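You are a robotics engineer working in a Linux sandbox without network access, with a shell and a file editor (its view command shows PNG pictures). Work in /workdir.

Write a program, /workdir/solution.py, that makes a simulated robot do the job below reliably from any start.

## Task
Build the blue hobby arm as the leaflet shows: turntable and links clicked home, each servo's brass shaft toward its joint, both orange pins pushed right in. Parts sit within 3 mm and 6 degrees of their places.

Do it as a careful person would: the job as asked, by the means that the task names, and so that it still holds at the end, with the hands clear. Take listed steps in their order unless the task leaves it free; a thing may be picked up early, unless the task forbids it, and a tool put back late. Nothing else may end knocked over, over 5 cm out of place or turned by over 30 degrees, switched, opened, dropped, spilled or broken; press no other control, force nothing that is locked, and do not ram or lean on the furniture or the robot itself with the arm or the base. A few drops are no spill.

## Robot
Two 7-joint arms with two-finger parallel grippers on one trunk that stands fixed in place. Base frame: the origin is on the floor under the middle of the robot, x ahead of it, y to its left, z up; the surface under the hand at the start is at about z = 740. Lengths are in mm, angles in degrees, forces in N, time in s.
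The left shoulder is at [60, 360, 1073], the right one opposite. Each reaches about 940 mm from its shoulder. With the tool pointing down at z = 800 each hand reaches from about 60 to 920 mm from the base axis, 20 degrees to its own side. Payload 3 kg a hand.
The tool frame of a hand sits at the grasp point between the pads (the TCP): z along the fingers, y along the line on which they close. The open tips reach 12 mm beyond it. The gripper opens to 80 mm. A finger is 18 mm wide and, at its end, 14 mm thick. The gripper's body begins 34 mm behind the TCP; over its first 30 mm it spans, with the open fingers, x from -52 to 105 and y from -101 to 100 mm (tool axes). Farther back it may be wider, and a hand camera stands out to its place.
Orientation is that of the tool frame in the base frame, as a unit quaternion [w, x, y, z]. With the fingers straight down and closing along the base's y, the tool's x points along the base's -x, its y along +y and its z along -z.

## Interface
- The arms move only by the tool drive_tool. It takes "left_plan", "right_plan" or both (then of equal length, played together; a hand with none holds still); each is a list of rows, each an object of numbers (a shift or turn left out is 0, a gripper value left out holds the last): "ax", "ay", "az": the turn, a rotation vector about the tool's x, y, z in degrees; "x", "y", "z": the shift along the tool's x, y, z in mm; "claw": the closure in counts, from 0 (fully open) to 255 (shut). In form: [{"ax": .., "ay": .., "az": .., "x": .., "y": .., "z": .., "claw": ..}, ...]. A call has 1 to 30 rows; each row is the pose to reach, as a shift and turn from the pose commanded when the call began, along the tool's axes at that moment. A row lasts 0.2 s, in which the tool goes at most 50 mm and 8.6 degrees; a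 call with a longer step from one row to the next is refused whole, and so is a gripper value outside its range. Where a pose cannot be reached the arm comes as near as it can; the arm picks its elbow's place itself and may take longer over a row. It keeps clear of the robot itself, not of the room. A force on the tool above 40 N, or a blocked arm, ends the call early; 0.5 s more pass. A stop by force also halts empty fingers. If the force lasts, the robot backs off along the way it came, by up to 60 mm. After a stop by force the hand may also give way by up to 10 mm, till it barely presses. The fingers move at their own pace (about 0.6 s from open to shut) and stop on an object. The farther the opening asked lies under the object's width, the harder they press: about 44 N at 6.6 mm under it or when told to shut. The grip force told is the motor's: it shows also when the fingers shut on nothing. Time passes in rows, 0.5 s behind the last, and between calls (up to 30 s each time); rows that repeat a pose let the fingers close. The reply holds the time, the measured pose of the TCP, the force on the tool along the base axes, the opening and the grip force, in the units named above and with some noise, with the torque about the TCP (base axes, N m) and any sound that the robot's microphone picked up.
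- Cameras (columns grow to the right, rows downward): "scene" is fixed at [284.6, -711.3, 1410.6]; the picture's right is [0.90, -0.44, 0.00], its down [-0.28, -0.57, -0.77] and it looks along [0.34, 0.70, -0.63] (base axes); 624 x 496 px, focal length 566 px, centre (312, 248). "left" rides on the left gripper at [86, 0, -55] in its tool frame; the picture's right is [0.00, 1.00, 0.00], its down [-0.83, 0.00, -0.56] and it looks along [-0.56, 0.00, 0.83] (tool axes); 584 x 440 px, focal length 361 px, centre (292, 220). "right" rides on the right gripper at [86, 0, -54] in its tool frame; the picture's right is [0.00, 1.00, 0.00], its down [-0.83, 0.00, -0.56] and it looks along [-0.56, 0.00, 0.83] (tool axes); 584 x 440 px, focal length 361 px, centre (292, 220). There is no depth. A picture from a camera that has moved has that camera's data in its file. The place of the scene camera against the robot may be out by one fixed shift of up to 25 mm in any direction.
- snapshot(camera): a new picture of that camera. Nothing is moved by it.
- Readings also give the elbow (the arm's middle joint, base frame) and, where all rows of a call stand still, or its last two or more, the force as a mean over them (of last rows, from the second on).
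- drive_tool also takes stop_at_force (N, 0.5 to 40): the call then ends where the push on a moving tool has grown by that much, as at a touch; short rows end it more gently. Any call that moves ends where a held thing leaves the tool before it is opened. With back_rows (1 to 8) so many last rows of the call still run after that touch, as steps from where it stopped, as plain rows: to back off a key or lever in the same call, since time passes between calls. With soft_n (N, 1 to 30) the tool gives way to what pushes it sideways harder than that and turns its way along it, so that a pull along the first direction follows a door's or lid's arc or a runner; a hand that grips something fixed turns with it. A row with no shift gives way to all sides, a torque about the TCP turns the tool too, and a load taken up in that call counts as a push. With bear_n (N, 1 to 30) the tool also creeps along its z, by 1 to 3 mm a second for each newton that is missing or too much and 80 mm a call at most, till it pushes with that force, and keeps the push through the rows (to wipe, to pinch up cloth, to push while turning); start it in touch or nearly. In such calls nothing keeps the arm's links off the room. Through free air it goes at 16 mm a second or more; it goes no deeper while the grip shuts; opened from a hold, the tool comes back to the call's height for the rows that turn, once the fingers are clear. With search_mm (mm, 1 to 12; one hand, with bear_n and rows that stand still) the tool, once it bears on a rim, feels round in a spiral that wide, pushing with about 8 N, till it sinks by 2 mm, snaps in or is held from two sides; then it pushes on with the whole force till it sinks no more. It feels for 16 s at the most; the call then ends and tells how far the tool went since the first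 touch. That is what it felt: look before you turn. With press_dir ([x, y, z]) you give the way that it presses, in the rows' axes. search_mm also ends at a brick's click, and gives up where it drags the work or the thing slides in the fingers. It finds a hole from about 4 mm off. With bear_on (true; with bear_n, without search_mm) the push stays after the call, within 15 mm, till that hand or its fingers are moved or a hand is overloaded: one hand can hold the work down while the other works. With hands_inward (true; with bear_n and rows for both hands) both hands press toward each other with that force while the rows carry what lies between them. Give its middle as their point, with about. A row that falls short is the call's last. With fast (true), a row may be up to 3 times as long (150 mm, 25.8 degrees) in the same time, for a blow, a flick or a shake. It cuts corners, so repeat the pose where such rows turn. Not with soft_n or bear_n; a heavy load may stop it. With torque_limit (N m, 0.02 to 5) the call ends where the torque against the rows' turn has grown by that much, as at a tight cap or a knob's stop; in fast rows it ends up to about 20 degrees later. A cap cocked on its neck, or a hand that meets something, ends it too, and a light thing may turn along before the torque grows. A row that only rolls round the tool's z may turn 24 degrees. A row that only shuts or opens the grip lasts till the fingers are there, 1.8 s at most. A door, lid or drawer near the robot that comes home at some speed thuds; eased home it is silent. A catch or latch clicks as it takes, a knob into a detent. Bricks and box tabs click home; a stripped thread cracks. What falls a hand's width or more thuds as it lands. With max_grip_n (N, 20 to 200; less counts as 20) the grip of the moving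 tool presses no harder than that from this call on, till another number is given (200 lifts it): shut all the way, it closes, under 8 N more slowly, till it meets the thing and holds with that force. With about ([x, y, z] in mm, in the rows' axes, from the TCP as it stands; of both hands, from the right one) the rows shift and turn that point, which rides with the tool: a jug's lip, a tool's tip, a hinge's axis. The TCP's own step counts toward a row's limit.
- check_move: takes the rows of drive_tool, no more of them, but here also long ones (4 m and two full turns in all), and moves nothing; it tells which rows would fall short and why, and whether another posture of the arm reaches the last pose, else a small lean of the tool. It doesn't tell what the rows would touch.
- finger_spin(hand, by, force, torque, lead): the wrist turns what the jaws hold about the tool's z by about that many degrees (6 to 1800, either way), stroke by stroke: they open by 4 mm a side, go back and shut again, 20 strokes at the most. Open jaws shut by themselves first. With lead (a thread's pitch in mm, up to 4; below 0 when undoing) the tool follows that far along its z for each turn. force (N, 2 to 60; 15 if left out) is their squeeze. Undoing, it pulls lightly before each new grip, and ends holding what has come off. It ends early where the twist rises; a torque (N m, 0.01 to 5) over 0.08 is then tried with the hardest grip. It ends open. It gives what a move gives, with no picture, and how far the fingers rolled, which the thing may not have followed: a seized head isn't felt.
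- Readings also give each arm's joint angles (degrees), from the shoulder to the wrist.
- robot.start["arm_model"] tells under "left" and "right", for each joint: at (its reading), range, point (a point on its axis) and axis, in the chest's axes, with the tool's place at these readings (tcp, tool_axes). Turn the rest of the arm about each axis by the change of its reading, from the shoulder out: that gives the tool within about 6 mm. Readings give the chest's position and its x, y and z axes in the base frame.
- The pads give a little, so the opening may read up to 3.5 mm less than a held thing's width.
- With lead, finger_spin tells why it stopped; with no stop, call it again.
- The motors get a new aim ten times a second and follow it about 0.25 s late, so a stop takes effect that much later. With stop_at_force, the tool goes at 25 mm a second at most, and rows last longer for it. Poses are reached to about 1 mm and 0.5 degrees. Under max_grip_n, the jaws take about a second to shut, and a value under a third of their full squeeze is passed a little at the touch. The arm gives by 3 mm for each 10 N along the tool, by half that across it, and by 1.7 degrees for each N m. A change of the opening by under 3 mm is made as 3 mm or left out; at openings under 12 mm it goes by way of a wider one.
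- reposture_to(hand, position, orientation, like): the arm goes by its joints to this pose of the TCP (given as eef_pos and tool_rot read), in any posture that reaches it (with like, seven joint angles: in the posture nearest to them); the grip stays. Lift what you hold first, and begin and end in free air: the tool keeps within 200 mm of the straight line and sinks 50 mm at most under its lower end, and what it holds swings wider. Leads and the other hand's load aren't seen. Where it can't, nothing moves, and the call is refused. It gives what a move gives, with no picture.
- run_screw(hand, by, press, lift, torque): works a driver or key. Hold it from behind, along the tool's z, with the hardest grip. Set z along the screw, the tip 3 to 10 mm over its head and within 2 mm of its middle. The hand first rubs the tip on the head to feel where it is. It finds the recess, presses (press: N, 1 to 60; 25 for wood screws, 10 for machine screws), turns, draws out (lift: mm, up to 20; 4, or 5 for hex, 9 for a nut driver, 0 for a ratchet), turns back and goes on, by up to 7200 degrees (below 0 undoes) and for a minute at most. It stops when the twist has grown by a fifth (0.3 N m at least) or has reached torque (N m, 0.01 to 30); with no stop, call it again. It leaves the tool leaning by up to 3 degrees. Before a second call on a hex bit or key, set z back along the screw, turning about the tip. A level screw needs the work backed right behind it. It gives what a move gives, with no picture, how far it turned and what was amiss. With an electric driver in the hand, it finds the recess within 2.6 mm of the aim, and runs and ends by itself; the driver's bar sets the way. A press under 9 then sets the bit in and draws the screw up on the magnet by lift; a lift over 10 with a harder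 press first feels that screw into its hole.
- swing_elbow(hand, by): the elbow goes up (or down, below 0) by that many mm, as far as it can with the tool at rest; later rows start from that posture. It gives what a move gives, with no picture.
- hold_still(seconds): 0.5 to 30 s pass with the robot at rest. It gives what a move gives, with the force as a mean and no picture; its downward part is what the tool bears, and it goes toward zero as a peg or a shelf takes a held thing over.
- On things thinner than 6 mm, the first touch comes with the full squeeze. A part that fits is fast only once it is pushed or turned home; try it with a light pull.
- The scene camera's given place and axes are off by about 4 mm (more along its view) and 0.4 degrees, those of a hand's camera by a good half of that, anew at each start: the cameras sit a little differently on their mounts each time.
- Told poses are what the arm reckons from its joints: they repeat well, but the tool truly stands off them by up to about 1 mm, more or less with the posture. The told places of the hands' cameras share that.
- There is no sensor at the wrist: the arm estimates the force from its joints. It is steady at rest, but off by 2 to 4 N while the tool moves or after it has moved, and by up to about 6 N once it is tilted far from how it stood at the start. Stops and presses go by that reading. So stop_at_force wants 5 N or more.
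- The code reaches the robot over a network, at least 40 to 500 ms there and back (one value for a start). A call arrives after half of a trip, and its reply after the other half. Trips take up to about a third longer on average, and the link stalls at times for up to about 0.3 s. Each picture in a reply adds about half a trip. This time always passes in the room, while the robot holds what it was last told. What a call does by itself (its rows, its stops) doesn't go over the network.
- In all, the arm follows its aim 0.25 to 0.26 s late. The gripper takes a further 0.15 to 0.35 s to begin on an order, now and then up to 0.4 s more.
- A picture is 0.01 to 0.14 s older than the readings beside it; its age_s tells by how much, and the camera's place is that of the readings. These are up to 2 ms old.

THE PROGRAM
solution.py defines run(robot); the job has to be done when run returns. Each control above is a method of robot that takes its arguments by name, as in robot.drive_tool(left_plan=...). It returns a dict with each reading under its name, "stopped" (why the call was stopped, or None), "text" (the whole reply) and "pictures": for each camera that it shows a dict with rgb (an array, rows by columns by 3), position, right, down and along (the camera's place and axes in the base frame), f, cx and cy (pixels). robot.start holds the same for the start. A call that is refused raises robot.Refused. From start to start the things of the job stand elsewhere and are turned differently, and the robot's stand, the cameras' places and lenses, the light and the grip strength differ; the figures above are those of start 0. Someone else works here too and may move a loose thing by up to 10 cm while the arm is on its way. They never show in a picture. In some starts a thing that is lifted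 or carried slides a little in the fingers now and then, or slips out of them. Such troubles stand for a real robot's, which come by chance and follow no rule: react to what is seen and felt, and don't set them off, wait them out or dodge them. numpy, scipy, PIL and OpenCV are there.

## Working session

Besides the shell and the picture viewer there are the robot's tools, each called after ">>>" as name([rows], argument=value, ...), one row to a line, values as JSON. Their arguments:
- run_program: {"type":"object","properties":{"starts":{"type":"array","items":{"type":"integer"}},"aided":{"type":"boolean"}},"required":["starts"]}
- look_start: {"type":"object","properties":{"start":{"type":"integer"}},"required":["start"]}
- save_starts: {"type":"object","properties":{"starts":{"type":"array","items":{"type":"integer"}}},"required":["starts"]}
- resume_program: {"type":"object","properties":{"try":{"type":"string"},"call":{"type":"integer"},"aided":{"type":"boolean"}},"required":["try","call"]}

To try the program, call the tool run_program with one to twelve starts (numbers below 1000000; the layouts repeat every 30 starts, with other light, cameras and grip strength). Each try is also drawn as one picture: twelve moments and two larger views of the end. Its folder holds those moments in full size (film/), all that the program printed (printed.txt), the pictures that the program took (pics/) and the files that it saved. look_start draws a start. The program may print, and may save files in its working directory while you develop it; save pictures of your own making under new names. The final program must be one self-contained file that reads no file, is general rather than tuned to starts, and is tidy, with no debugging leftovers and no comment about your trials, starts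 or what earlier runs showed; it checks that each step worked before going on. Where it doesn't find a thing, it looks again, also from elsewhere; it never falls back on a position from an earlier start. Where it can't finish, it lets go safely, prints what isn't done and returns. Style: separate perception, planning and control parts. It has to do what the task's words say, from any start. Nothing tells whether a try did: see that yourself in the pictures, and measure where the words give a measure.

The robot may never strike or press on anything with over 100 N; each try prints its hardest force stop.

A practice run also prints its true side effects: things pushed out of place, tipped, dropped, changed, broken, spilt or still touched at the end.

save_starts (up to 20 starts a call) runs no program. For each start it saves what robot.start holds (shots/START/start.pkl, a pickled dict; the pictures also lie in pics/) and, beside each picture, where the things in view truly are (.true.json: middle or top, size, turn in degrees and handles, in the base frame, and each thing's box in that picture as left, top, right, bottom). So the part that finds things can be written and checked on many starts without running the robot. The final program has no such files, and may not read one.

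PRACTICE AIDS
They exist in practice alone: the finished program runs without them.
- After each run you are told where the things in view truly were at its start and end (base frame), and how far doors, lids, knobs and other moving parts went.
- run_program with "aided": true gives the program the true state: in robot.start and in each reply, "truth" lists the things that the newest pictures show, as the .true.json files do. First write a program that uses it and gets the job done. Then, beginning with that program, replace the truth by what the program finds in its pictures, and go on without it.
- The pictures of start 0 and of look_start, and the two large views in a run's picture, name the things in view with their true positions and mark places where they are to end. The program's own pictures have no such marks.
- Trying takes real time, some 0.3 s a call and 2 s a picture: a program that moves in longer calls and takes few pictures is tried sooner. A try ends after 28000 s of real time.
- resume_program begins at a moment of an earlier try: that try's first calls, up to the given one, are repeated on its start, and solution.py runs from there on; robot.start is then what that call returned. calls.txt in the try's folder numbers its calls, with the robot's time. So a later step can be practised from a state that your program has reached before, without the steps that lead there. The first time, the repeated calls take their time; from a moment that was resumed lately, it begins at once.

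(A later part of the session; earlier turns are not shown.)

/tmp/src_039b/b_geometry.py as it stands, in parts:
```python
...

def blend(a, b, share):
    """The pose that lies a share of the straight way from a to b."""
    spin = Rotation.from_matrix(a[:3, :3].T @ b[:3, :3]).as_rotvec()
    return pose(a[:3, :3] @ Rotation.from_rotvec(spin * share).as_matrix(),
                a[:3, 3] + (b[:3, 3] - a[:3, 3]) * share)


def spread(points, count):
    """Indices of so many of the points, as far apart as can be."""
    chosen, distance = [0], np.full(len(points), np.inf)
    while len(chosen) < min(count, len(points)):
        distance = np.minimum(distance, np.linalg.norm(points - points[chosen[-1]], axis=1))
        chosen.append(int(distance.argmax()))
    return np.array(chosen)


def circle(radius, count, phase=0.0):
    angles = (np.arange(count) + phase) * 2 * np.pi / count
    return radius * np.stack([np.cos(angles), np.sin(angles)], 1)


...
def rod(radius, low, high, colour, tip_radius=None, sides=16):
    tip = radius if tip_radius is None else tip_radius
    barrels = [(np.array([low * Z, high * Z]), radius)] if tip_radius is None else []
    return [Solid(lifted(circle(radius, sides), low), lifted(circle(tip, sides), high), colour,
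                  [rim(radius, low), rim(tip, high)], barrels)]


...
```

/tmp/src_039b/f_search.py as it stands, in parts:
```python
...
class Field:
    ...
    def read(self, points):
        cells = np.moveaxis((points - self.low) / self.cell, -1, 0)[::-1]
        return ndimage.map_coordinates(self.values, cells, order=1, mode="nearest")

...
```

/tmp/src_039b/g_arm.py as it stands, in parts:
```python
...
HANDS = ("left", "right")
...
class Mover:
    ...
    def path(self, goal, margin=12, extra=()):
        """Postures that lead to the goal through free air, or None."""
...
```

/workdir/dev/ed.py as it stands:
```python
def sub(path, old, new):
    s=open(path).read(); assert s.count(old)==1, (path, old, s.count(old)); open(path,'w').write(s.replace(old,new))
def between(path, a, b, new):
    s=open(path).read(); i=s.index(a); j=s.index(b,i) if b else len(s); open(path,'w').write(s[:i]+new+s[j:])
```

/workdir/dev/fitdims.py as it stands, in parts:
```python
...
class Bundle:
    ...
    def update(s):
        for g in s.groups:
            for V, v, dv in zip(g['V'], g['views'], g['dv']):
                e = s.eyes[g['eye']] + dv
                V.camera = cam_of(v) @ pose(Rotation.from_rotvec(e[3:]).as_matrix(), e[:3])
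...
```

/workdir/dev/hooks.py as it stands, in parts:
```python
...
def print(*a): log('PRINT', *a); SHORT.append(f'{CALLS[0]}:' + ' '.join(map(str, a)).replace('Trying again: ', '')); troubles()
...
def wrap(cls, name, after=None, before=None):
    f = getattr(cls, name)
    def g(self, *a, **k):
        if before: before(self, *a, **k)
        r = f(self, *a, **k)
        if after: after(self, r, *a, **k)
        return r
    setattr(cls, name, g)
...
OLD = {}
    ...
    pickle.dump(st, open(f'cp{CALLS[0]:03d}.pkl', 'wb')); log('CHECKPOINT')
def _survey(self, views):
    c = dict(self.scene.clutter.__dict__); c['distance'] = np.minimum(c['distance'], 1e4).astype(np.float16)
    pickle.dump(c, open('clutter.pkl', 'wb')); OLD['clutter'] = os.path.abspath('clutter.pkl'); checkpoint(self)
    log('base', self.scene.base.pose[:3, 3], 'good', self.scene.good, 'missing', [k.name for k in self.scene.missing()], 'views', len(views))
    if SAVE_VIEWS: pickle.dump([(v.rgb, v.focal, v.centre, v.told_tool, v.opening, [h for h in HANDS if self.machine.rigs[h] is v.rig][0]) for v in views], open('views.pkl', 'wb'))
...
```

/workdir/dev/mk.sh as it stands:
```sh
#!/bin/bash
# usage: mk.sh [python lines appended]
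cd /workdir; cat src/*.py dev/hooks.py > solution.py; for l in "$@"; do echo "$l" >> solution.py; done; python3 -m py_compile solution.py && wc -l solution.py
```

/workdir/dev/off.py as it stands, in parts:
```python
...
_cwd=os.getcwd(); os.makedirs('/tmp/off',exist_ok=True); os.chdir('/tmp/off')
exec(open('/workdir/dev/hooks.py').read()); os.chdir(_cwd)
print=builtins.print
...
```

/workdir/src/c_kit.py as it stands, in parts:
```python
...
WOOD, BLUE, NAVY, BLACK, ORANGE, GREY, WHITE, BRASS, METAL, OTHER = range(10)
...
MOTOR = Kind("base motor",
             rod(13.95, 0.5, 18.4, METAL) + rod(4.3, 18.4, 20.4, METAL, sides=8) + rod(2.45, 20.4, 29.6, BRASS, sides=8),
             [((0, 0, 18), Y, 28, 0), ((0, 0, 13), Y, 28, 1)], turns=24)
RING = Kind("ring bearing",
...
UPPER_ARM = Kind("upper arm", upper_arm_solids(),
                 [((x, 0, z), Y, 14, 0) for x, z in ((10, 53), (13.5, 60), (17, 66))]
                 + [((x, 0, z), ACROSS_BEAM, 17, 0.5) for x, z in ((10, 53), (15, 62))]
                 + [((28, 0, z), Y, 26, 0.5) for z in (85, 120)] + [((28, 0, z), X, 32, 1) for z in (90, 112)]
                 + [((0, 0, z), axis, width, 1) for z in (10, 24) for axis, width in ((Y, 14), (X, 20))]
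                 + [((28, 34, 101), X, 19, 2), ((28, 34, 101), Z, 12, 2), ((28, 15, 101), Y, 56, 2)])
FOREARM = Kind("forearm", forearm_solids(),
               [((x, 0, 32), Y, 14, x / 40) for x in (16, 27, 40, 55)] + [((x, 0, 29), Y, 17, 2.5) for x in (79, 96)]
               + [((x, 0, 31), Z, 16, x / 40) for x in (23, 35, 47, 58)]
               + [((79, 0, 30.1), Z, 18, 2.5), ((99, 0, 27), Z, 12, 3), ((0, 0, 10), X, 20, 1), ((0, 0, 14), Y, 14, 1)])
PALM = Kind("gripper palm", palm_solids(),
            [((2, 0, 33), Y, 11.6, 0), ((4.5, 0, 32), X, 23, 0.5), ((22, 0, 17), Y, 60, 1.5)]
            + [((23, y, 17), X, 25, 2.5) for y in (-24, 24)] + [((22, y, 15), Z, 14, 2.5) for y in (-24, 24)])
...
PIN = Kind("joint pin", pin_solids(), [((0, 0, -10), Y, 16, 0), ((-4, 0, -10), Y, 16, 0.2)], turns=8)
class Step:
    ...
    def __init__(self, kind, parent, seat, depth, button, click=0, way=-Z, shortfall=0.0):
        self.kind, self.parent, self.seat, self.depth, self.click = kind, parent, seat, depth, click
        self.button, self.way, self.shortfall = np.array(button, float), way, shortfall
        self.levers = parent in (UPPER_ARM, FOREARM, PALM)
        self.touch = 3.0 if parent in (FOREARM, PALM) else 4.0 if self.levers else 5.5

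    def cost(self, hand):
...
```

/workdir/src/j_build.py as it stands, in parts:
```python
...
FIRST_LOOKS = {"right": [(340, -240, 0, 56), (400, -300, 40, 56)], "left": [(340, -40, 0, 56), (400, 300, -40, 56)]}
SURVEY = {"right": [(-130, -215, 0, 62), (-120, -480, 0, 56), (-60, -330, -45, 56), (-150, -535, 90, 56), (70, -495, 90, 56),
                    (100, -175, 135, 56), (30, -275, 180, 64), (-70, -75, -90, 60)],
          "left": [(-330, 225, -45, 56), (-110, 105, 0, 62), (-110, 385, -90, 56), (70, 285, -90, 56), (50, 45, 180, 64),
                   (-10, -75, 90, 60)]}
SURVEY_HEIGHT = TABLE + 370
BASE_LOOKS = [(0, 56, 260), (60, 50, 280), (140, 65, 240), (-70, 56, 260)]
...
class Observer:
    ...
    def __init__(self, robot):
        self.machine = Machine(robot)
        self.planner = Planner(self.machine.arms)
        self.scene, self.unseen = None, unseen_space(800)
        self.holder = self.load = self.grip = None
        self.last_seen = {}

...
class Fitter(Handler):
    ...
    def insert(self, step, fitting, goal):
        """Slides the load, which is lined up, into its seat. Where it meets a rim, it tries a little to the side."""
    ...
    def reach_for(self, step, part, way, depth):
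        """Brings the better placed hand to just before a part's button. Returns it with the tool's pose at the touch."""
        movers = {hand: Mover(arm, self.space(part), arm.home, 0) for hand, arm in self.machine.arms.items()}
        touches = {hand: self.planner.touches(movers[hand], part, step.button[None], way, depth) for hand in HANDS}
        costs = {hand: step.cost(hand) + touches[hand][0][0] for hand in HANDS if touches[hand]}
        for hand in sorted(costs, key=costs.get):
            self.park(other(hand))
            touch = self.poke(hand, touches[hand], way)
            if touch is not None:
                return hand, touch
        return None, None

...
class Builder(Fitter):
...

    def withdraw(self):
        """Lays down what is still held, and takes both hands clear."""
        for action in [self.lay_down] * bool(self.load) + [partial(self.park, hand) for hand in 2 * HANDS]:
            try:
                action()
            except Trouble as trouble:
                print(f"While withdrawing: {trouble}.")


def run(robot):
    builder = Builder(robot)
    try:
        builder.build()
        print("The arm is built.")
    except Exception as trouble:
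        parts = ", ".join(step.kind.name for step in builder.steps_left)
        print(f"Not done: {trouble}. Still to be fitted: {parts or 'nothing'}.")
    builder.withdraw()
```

```bash
cd /workdir; cat src/f_search.py; awk 'length>120 {print FILENAME": "FNR": "length}' src/*.py
```

```text
class Template:
    """Points that a kind of thing fills, and points just beside it that it leaves empty."""

    def __init__(self, kind):
        points, normals, colours = kind.skin
        shape, known = kind.shape, ~np.isin(colours, (BRASS, OTHER))
        order = np.flatnonzero(known)[np.argsort(np.linalg.norm(points[known] - kind.mass_centre, axis=1))]
        chosen = order[spread(points[order], 110)]
        self.filled, self.normals = points[chosen] - 0.6 * normals[chosen], normals[chosen]
        self.mirrors = colours[chosen] == METAL
        self.gap = 3 + shape.radius / 20
        rims = shape.creases[0][spread(shape.creases[0], 140)]
        around = rims[:, None] + 1.4 * self.gap * sphere(60)
        room = np.minimum(shape.depths(around.reshape(-1, 3)).min(1).reshape(len(rims), -1), self.gap)
        outward = rims + 1.4 * self.gap * unit(np.maximum(room - 0.6 * self.gap, 0) @ sphere(60))
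        self.empty = outward[shape.depth(outward) > 0.7 * self.gap][:70]
        self.colours = sorted({shown for colour in set(colours[known]) if np.mean(colours == colour) > 0.03
                               for shown in SHOWN_AS[colour]})

    def weights(self, poses):
        """Shiny metal shows its own colour only where it faces up."""
        weights = np.where(self.mirrors & (poses[..., 2, :3] @ self.normals.T < 0.6), 0.01, 1)
        return weights / weights.sum(-1, keepdims=True)


class LeafletTemplate(Template):
    """A leaflet shows best by its foot and its sides, against the bare table."""

    def __init__(self, kind):
        super().__init__(kind)
        foot, sides = np.linspace(-200, 200, 25), [(side, z) for side in (-1, 1) for z in (10, 40, 70, 100, 130)]
        filled = np.array([(-170, 36, 70)] + [(x, 8, 8) for x in foot] + [(x, 36, 70) for x in foot[::2]]
                          + [(side * 202, z / 2 + 2, z) for side, z in sides])
        empty = np.array([(x, -10, 0) for x in foot] + [(side * 222, z / 2, z - 10) for side, z in sides])
        self.filled, self.empty = filled[spread(filled, 48)], empty[spread(empty, 35)]
        self.normals, self.mirrors = np.zeros((48, 3)), np.zeros(48, bool)


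@lru_cache(None)
def template_of(kind):
    return LeafletTemplate(kind) if kind is LEAFLET else Template(kind)


class Field:
    """How strongly some views deny, from 0 to 1, that an unknown thing of some colours fills a place."""

    def __init__(self, views, colours, bodies, low, high, cell):
        self.low, self.cell = np.array(low, float), cell
        counts = np.ceil((high - self.low) / cell).astype(int) + 1
        sums = np.zeros((*counts[::-1], 2), np.uint16)
        for view in views:
            own = np.isin(view.colours, colours)
            distance = cv2.distanceTransform((~own).astype(np.uint8), cv2.DIST_L2, 3) * view.scale
            weight = np.where(own | (view.colours == WOOD), 100, 50) * (view.clear & (view.scale > 0))
            weight[own & widened(view.silhouette(bodies), 2)] = 0
            votes = np.dstack([np.minimum(distance / (2.4 * cell), 1) * weight, weight]).astype(np.uint16)
            for level, layer in enumerate(sums):
                corner = self.low + level * cell * Z
                if corner[2] < view.eye[2] - 30:
                    layer += view.on_level(votes, corner, cell, counts[:2])
        doubt = np.float32(6 * min(len(views), 12))
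        self.values = (sums[..., 0] + doubt / 2) / (sums[..., 1] + doubt)
        self.open = np.ones(self.values.shape[1:], np.uint8)
        for shape, where in bodies:
            self.fill(shape, where)

    def fill(self, shape, where):
        """No other thing can be where a known one is."""
        cells = (apply(where, shape.corners) - self.low)[:, ::-1] / self.cell
        window = tuple(slice(*np.clip([math.ceil(low), math.ceil(high)], 0, count))
                       for low, high, count in zip(cells.min(0), cells.max(0), self.values.shape))
        points = self.low + self.cell * np.moveaxis(np.mgrid[window][::-1], 0, -1)
        self.values[window][shape.gap(apply(inverse(where), points), 0) < -1] = 1

    def rule_out(self, centre, radius):
        cv2.circle(self.open, np.rint((centre - self.low)[:2] / self.cell).astype(int), round(radius / self.cell), 0, -1)

    def read(self, points):
        cells = np.moveaxis((points - self.low) / self.cell, -1, 0)[::-1]
        return ndimage.map_coordinates(self.values, cells, order=1, mode="nearest")

    @staticmethod
    def misfit(filled, weights, empty):
        return (filled * weights).sum(-1) + np.maximum(0.45 - empty, 0).mean(-1)

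    def cost(self, template, poses):
        filled = apply(poses, template.filled)
        sunk = np.maximum(TABLE - filled[..., 2].min(-1), 0) / 20
        return sunk + self.misfit(self.read(filled), template.weights(poses), self.read(apply(poses, template.empty)))

    def seeds(self, level):
        """The cells of a level that stand out most as filled."""
        layer = self.values[level]
        standing_out = (cv2.blur(layer, (15, 15)) - 2 * layer)[::2, ::2]
        rows, columns = np.nonzero((layer < 0.35)[::2, ::2] * self.open[::2, ::2])
        best = np.argsort(-standing_out[rows, columns])[:1200]
        return 2 * (rows[best] * layer.shape[1] + columns[best])

    def sweep(self, kind, leanings):
        """Poses on the table in these leanings and in all turns, each at its best place, and their costs."""
        template, (levels, rows, columns) = template_of(kind), self.values.shape
        count = max(16, round(math.pi * kind.shape.radius / (1.3 * self.cell)))
        yaws = np.arange(count) * 360 / count
        turns = np.array([turn(Z, yaw) for yaw in (yaws[np.abs(yaws - 270) < 40] if kind is LEAFLET else yaws)])
        found, costs, seeds = [], [], lru_cache(None)(self.seeds)
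        for leaning in leanings:
            weights = template.weights(leaning)
            order = np.argsort(-weights, kind="stable")[:36]
            points, weights = np.vstack([template.filled[order], template.empty[:24]]), weights[order]
            anchor = apply(leaning, points[0])
            starts = seeds(min(max(round(anchor[2] / self.cell), 0), levels - 1))
            for turned in turns @ shift(*-anchor[:2], 0) @ leaning if len(starts) else ():
                cells = np.rint(apply(turned, points) / self.cell).astype(int)
                offsets = (np.clip(cells[:, 2], 0, levels - 1) * rows + cells[:, 1]) * columns + cells[:, 0]
                first = self.values.take(starts[:, None] + offsets[:10], mode="clip").sum(1)
                likely = starts[np.argsort(first)[:max(len(starts) // 4, 60)]]
                values = self.values.take(likely[:, None] + offsets, mode="clip")
                cost = self.misfit(values[:, :36], weights / weights.sum(), values[:, 36:])
                row, column = divmod(likely[cost.argmin()], columns)
                found.append(shift(self.low + self.cell * np.array([column, row, 0])) @ turned)
                costs.append(cost.min())
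        return np.array(found).reshape(-1, 4, 4), np.array(costs)

    def settle(self, kind, poses, level):
        """Lets poses slide and turn, on the level or freely, to where they cost least."""
        template, everyone = template_of(kind), np.arange(len(poses))
        axes = np.diag([1, 1, 1] + [1.4 / kind.shape.radius] * 3)[[0, 1, 5] if level else range(6)]
        for size in np.geomspace(1.6 * self.cell, 0.2 * self.cell, 10):
            steps = size * np.vstack([np.zeros(6), axes, -axes])
            centres = apply(poses, kind.shape.centre)
            tries = nudged(poses[:, None], steps, centres[:, None])
            costs = self.cost(template, tries)
            gains = np.maximum(costs[:, :1] - costs, 0)
            joint = nudged(poses, gains / (gains.max(1, keepdims=True) + 1e-9) @ steps, centres)
            tries = np.concatenate([tries, joint[:, None]], 1)
            costs = np.column_stack([costs, self.cost(template, joint)])
            poses = tries[everyone, costs.argmin(1)]
        return poses, costs.min(1)

    def candidates(self, kind, resting):
        """The likeliest poses of a thing that rests on the table or on a plate, or else that leans on something."""
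        leanings = kind.leanings if not resting else kind.rests if kind.upright else np.vstack(
            [kind.rests, shift(0, 0, 5) @ kind.rests])
        poses, costs = distinct(kind, *self.sweep(kind, leanings), 40, 2 * self.cell)
        if len(poses):
            poses, costs = distinct(kind, *self.settle(kind, poses, resting), 10 if resting else 20, 2.5 * self.cell)
        return poses[costs < costs.min(initial=1) + 0.12]


def distinct(kind, poses, costs, count, apart):
    """The cheapest poses that lie so far apart, and their costs."""
    order, kept = np.argsort(costs)[:40 * count], []
    while len(order) and len(kept) < count:
        kept.append(order[0])
        order = order[kind.apart(poses[order[0]], poses[order]) > apart]
    return poses[kept], costs[kept]


class Match:
    """A pose of a thing, refined in some views, and how well it explains them."""

    def __init__(self, kind, guess, views, bodies, **how):
        self.kind = kind
        self.pose, self.sightings = refine(kind, guess, views, bodies, **how)
        self.support, self.lines = evidence(self.sightings)
        self.likeness = likeness(kind, self.pose, views, bodies)
        self.merit = (self.support - 0.3) * (self.likeness + 0.2) * math.sqrt(self.lines)

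    def fits(self, view):
        """Whether one of the views, by itself, does not deny the match."""
        support, lines = evidence([sighting for sighting in self.sightings if sighting.view is view])
        return lines < 25 or support > 0.4

    def as_seen(self, view):
        """The pose at which one of the views, with its own small error, shows the thing."""
        wobble = next((sighting.wobble for sighting in self.sightings if sighting.view is view), np.zeros(6))
        return nudged(self.pose, wobble, apply(self.pose, self.kind.shape.centre))

    @property
    def is_sound(self):
        return self.support > 0.45 and self.likeness > 0.35


def is_possible(kind, where, bodies):
    """Whether a thing there would be on or near the table, and not inside another."""
    points = apply(where, kind.skin[0])
    deepest = min([shape.gap(apply(inverse(place), points), 0).min() for shape, place in bodies], default=0)
    return TABLE - 3.5 < points[:, 2].min() < TABLE + 45 and deepest > -3.5


def best_views(views, point, count):
    """So many of the views that show a point: near ones, from different sides."""
    views = [view for view in views for pixel in [view.project(point[None])[0]]
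             if view.covers(pixel, 8)[0] and view.at(view.clear, pixel)[0]]
    ways = np.array([view.eye - point for view in views]).reshape(-1, 3)
    worth, chosen = np.linalg.norm(ways, axis=1) ** -0.5, []
    while len(chosen) < min(count, len(views)):
        chosen.append(worth.argmax())
        worth = worth * np.minimum(1.2 * np.linalg.norm(unit(ways) - unit(ways[chosen[-1]]), axis=1) + 0.05, 1)
        worth[chosen] = -1
    return [views[i] for i in chosen]


def locate(kind, views, bodies, low, high, good):
    """The pose in an area of the table at which a thing best explains what the known bodies do not, or None.
    The search ends early when the thing's lines have a good support."""
    cell = max(2.5, kind.shape.radius / 40)
    height = min(kind.shape.high[2], 140) if kind.upright else 2 * kind.shape.radius + 10
    field = Field(views, template_of(kind).colours, bodies, (*low, TABLE), np.array([*high, TABLE + height]), cell)
    matches, reach = [], 2 + kind.shape.radius / 40
    for resting in (True, True, True) if kind.upright else (True, False) * 3:
        guesses = field.candidates(kind, resting)
        if not len(guesses):
            continue
        rough = [refine(kind, guess, best_views(views, apply(guess, kind.mass_centre), 5), bodies, reach=reach,
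                        shares=(1, 0.5, 0.2)) for guess in guesses]
        rough = [(where, (0.3 - support) * math.sqrt(lines)) for where, seen in rough
                 for support, lines in [evidence(seen)] if is_possible(kind, where, bodies)]
        for where in distinct(kind, *map(np.array, zip(*rough)), 3, 2)[0] if rough else ():
            match = Match(kind, where, views, bodies, reach=reach)
            if match.is_sound and is_possible(kind, match.pose, bodies):
                matches.append(match)
        if matches and max(matches, key=lambda match: match.merit).support > good:
            break
        if kind.upright or not resting:
            field.rule_out(apply(guesses[0], template_of(kind).filled[0]), 0.7 * kind.shape.radius + 10)
    return max(matches, key=lambda match: match.merit, default=None)


class Clutter:
    """Whatever else stands on an area of the table, as the distance from it of each cell of a grid."""

    CELL, HEIGHT = 3.0, 190

    def __init__(self, views, bodies, low, high):
        self.low = np.array([*low, TABLE], np.float32)
        field = Field(views, range(1, 10), bodies, self.low, np.array([*high, TABLE + 120]), self.CELL)
        self.heights = np.logical_and.accumulate(field.values[2:] < 0.22).sum(0).astype(np.uint8)
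        known = self.footprint(bodies)
        heights = cv2.morphologyEx(self.heights * ~widened(known, 2), cv2.MORPH_OPEN, np.ones((3, 3), np.uint8))
        patches = ndimage.label(heights > 1)[0]
        beyond_edges = np.isin(patches, [0, *patches[:, 0], *patches[-1]])
        self.heights = np.where(beyond_edges, 0, heights + 2)
        self.distance = self.distances()
        bare = ndimage.binary_closing((field.values[0] > 0.5) | widened(known, 6), iterations=3)
        self.bare = ndimage.distance_transform_edt(bare) * self.CELL

    def footprint(self, bodies):
        mask = np.zeros(self.heights.shape, np.uint8)
        for corners in (apply(where, solid.corners) for shape, where in bodies for solid in shape.solids):
            cells = np.rint((corners - self.low)[:, :2] / self.CELL).astype(np.int32)
            cv2.fillConvexPoly(mask, cv2.convexHull(cells), 1)
        return mask

    def distances(self):
        empty = np.arange(round(self.HEIGHT / self.CELL))[:, None, None] >= self.heights
        distance = np.full(empty.shape, np.inf) if empty.all() else ndimage.distance_transform_edt(empty)
        return ((distance - 0.5) * self.CELL).astype(np.float32).T

    def explain(self, body):
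        """Takes out what has turned out to be a known thing."""
        covered = widened(self.footprint([body]), 4) & (self.heights > 0)
        if covered.any():
            self.heights[covered] = 0
            self.distance = self.distances()

    def bare_spots(self, spacing):
        """Places on the table, and how far the bare table reaches round each."""
        stride = round(spacing / self.CELL)
        rows, columns = np.mgrid[:len(self.bare):stride, :self.bare.shape[1]:stride].reshape(2, -1)
        return self.low + self.CELL * np.column_stack([columns, rows, 0 * rows]), self.bare[rows, columns]

    def gap(self, points):
        cells = np.rint((points - self.low) / self.CELL)
        inside = np.clip(cells, 0, np.array(self.distance.shape, np.float32) - 1)
        outside = np.abs(cells - inside).max(-1) * self.CELL
        return np.hypot(self.distance[tuple(np.moveaxis(inside.astype(np.int32), -1, 0))] + 1.5, outside) - 1.5
src/c_kit.py: 217: 121
src/f_search.py: 78: 121
src/j_build.py: 5: 125
src/j_build.py: 7: 121
src/j_build.py: 403: 121
```

```bash
cd /workdir; python3 - <<'E'
import sys; sys.path.insert(0,'dev')
from ed import *
between('src/b_geometry.py','def blend(','def spread(','')
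sub('src/c_kit.py','''             rod(13.95, 0.5, 18.4, METAL) + rod(4.3, 18.4, 20.4, METAL, sides=8) + rod(2.45, 20.4, 29.6, BRASS, sides=8),''',
'''             rod(13.95, 0.5, 18.4, METAL) + rod(4.3, 18.4, 20.4, METAL, sides=8)
             + rod(2.45, 20.4, 29.6, BRASS, sides=8),''')
sub('src/f_search.py','''        cv2.circle(self.open, np.rint((centre - self.low)[:2] / self.cell).astype(int), round(radius / self.cell), 0, -1)''',
'''        middle = np.rint((centre - self.low)[:2] / self.cell).astype(int)
        cv2.circle(self.open, middle, round(radius / self.cell), 0, -1)''')
between('src/j_build.py','SURVEY = {','SURVEY_HEIGHT','''SURVEY = {"right": [(-130, -215, 0, 62), (-120, -480, 0, 56), (-60, -330, -45, 56), (-150, -535, 90, 56),
                    (70, -495, 90, 56), (100, -175, 135, 56), (30, -275, 180, 64), (-70, -75, -90, 60)],
          "left": [(-330, 225, -45, 56), (-110, 105, 0, 62), (-110, 385, -90, 56), (70, 285, -90, 56),
                   (50, 45, 180, 64), (-10, -75, 90, 60)]}
''')
sub('src/j_build.py','''        """Brings the better placed hand to just before a part's button. Returns it with the tool's pose at the touch."""''',
'''        """Brings the better placed hand to just before a part's button; returns it and its pose at the touch."""''')
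sub('src/j_build.py','''        self.unseen = None
        return views
''','''        self.unseen = None
''')
sub('src/c_kit.py','''        self.touch = 3.0 if parent in (FOREARM, PALM) else 4.0 if self.levers else 5.5
''','''        self.touch = 5.5 if not self.levers else 4.0 if parent is UPPER_ARM and kind is not PIN else 3.0
''')
between('src/j_build.py','    def withdraw(self):','def run(robot)','''    def withdraw(self):
        """Lays down what is still held, and takes both hands clear and back to where they began."""
        actions = [self.lay_down] * bool(self.load) + [partial(self.park, hand) for hand in 2 * HANDS]
        for action in actions + [partial(self.try_travel, hand, arm.tool) for hand, arm in self.machine.arms.items()]:
            try:
                action()
            except Trouble as trouble:
                print(f"While withdrawing: {trouble}.")


''')
s=open('dev/hooks.py').read()
s=s.replace("def _survey(self, views):","def _survey(self, views):\n    views = OLD['views']")
s+='''
wrap(Scene, 'map_clutter', None, lambda self, views: OLD.update(views=views))
'''
open('dev/hooks.py','w').write(s)
import re,glob,ast
src=''.join(open(f).read() for f in sorted(glob.glob('src/*.py')))
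t=ast.parse(src)
names=[n.name for n in ast.walk(t) if isinstance(n,(ast.FunctionDef,ast.ClassDef))]+[x.id for n in t.body if isinstance(n,ast.Assign) for x in ast.walk(n.targets[0]) if isinstance(x,ast.Name)]
attrs={n.attr for n in ast.walk(t) if isinstance(n,ast.Attribute) and isinstance(n.ctx,ast.Store)}
for n in sorted(set(names)|attrs):
    if len(re.findall(r'\b'+n+r'\b',src))<2 and not n.startswith('__'): print('unused',n)
loads={n.attr for n in ast.walk(t) if isinstance(n,ast.Attribute) and isinstance(n.ctx,ast.Load)}
print('stored never read',attrs-loads)
E
awk 'length>120 {print FILENAME": "FNR": "length}' src/*.py; cat src/*.py > /tmp/all.py; python3 -m pyflakes /tmp/all.py 2>&1 | head; grep -n "blend" dev/*.py | head -3
```

```text
unused run
stored never read set()
python3.13: No module named pyflakes
```

```bash
cd /workdir; dev/mk.sh "MAX_TROUBLES=20"
```

```text
2869 solution.py
```

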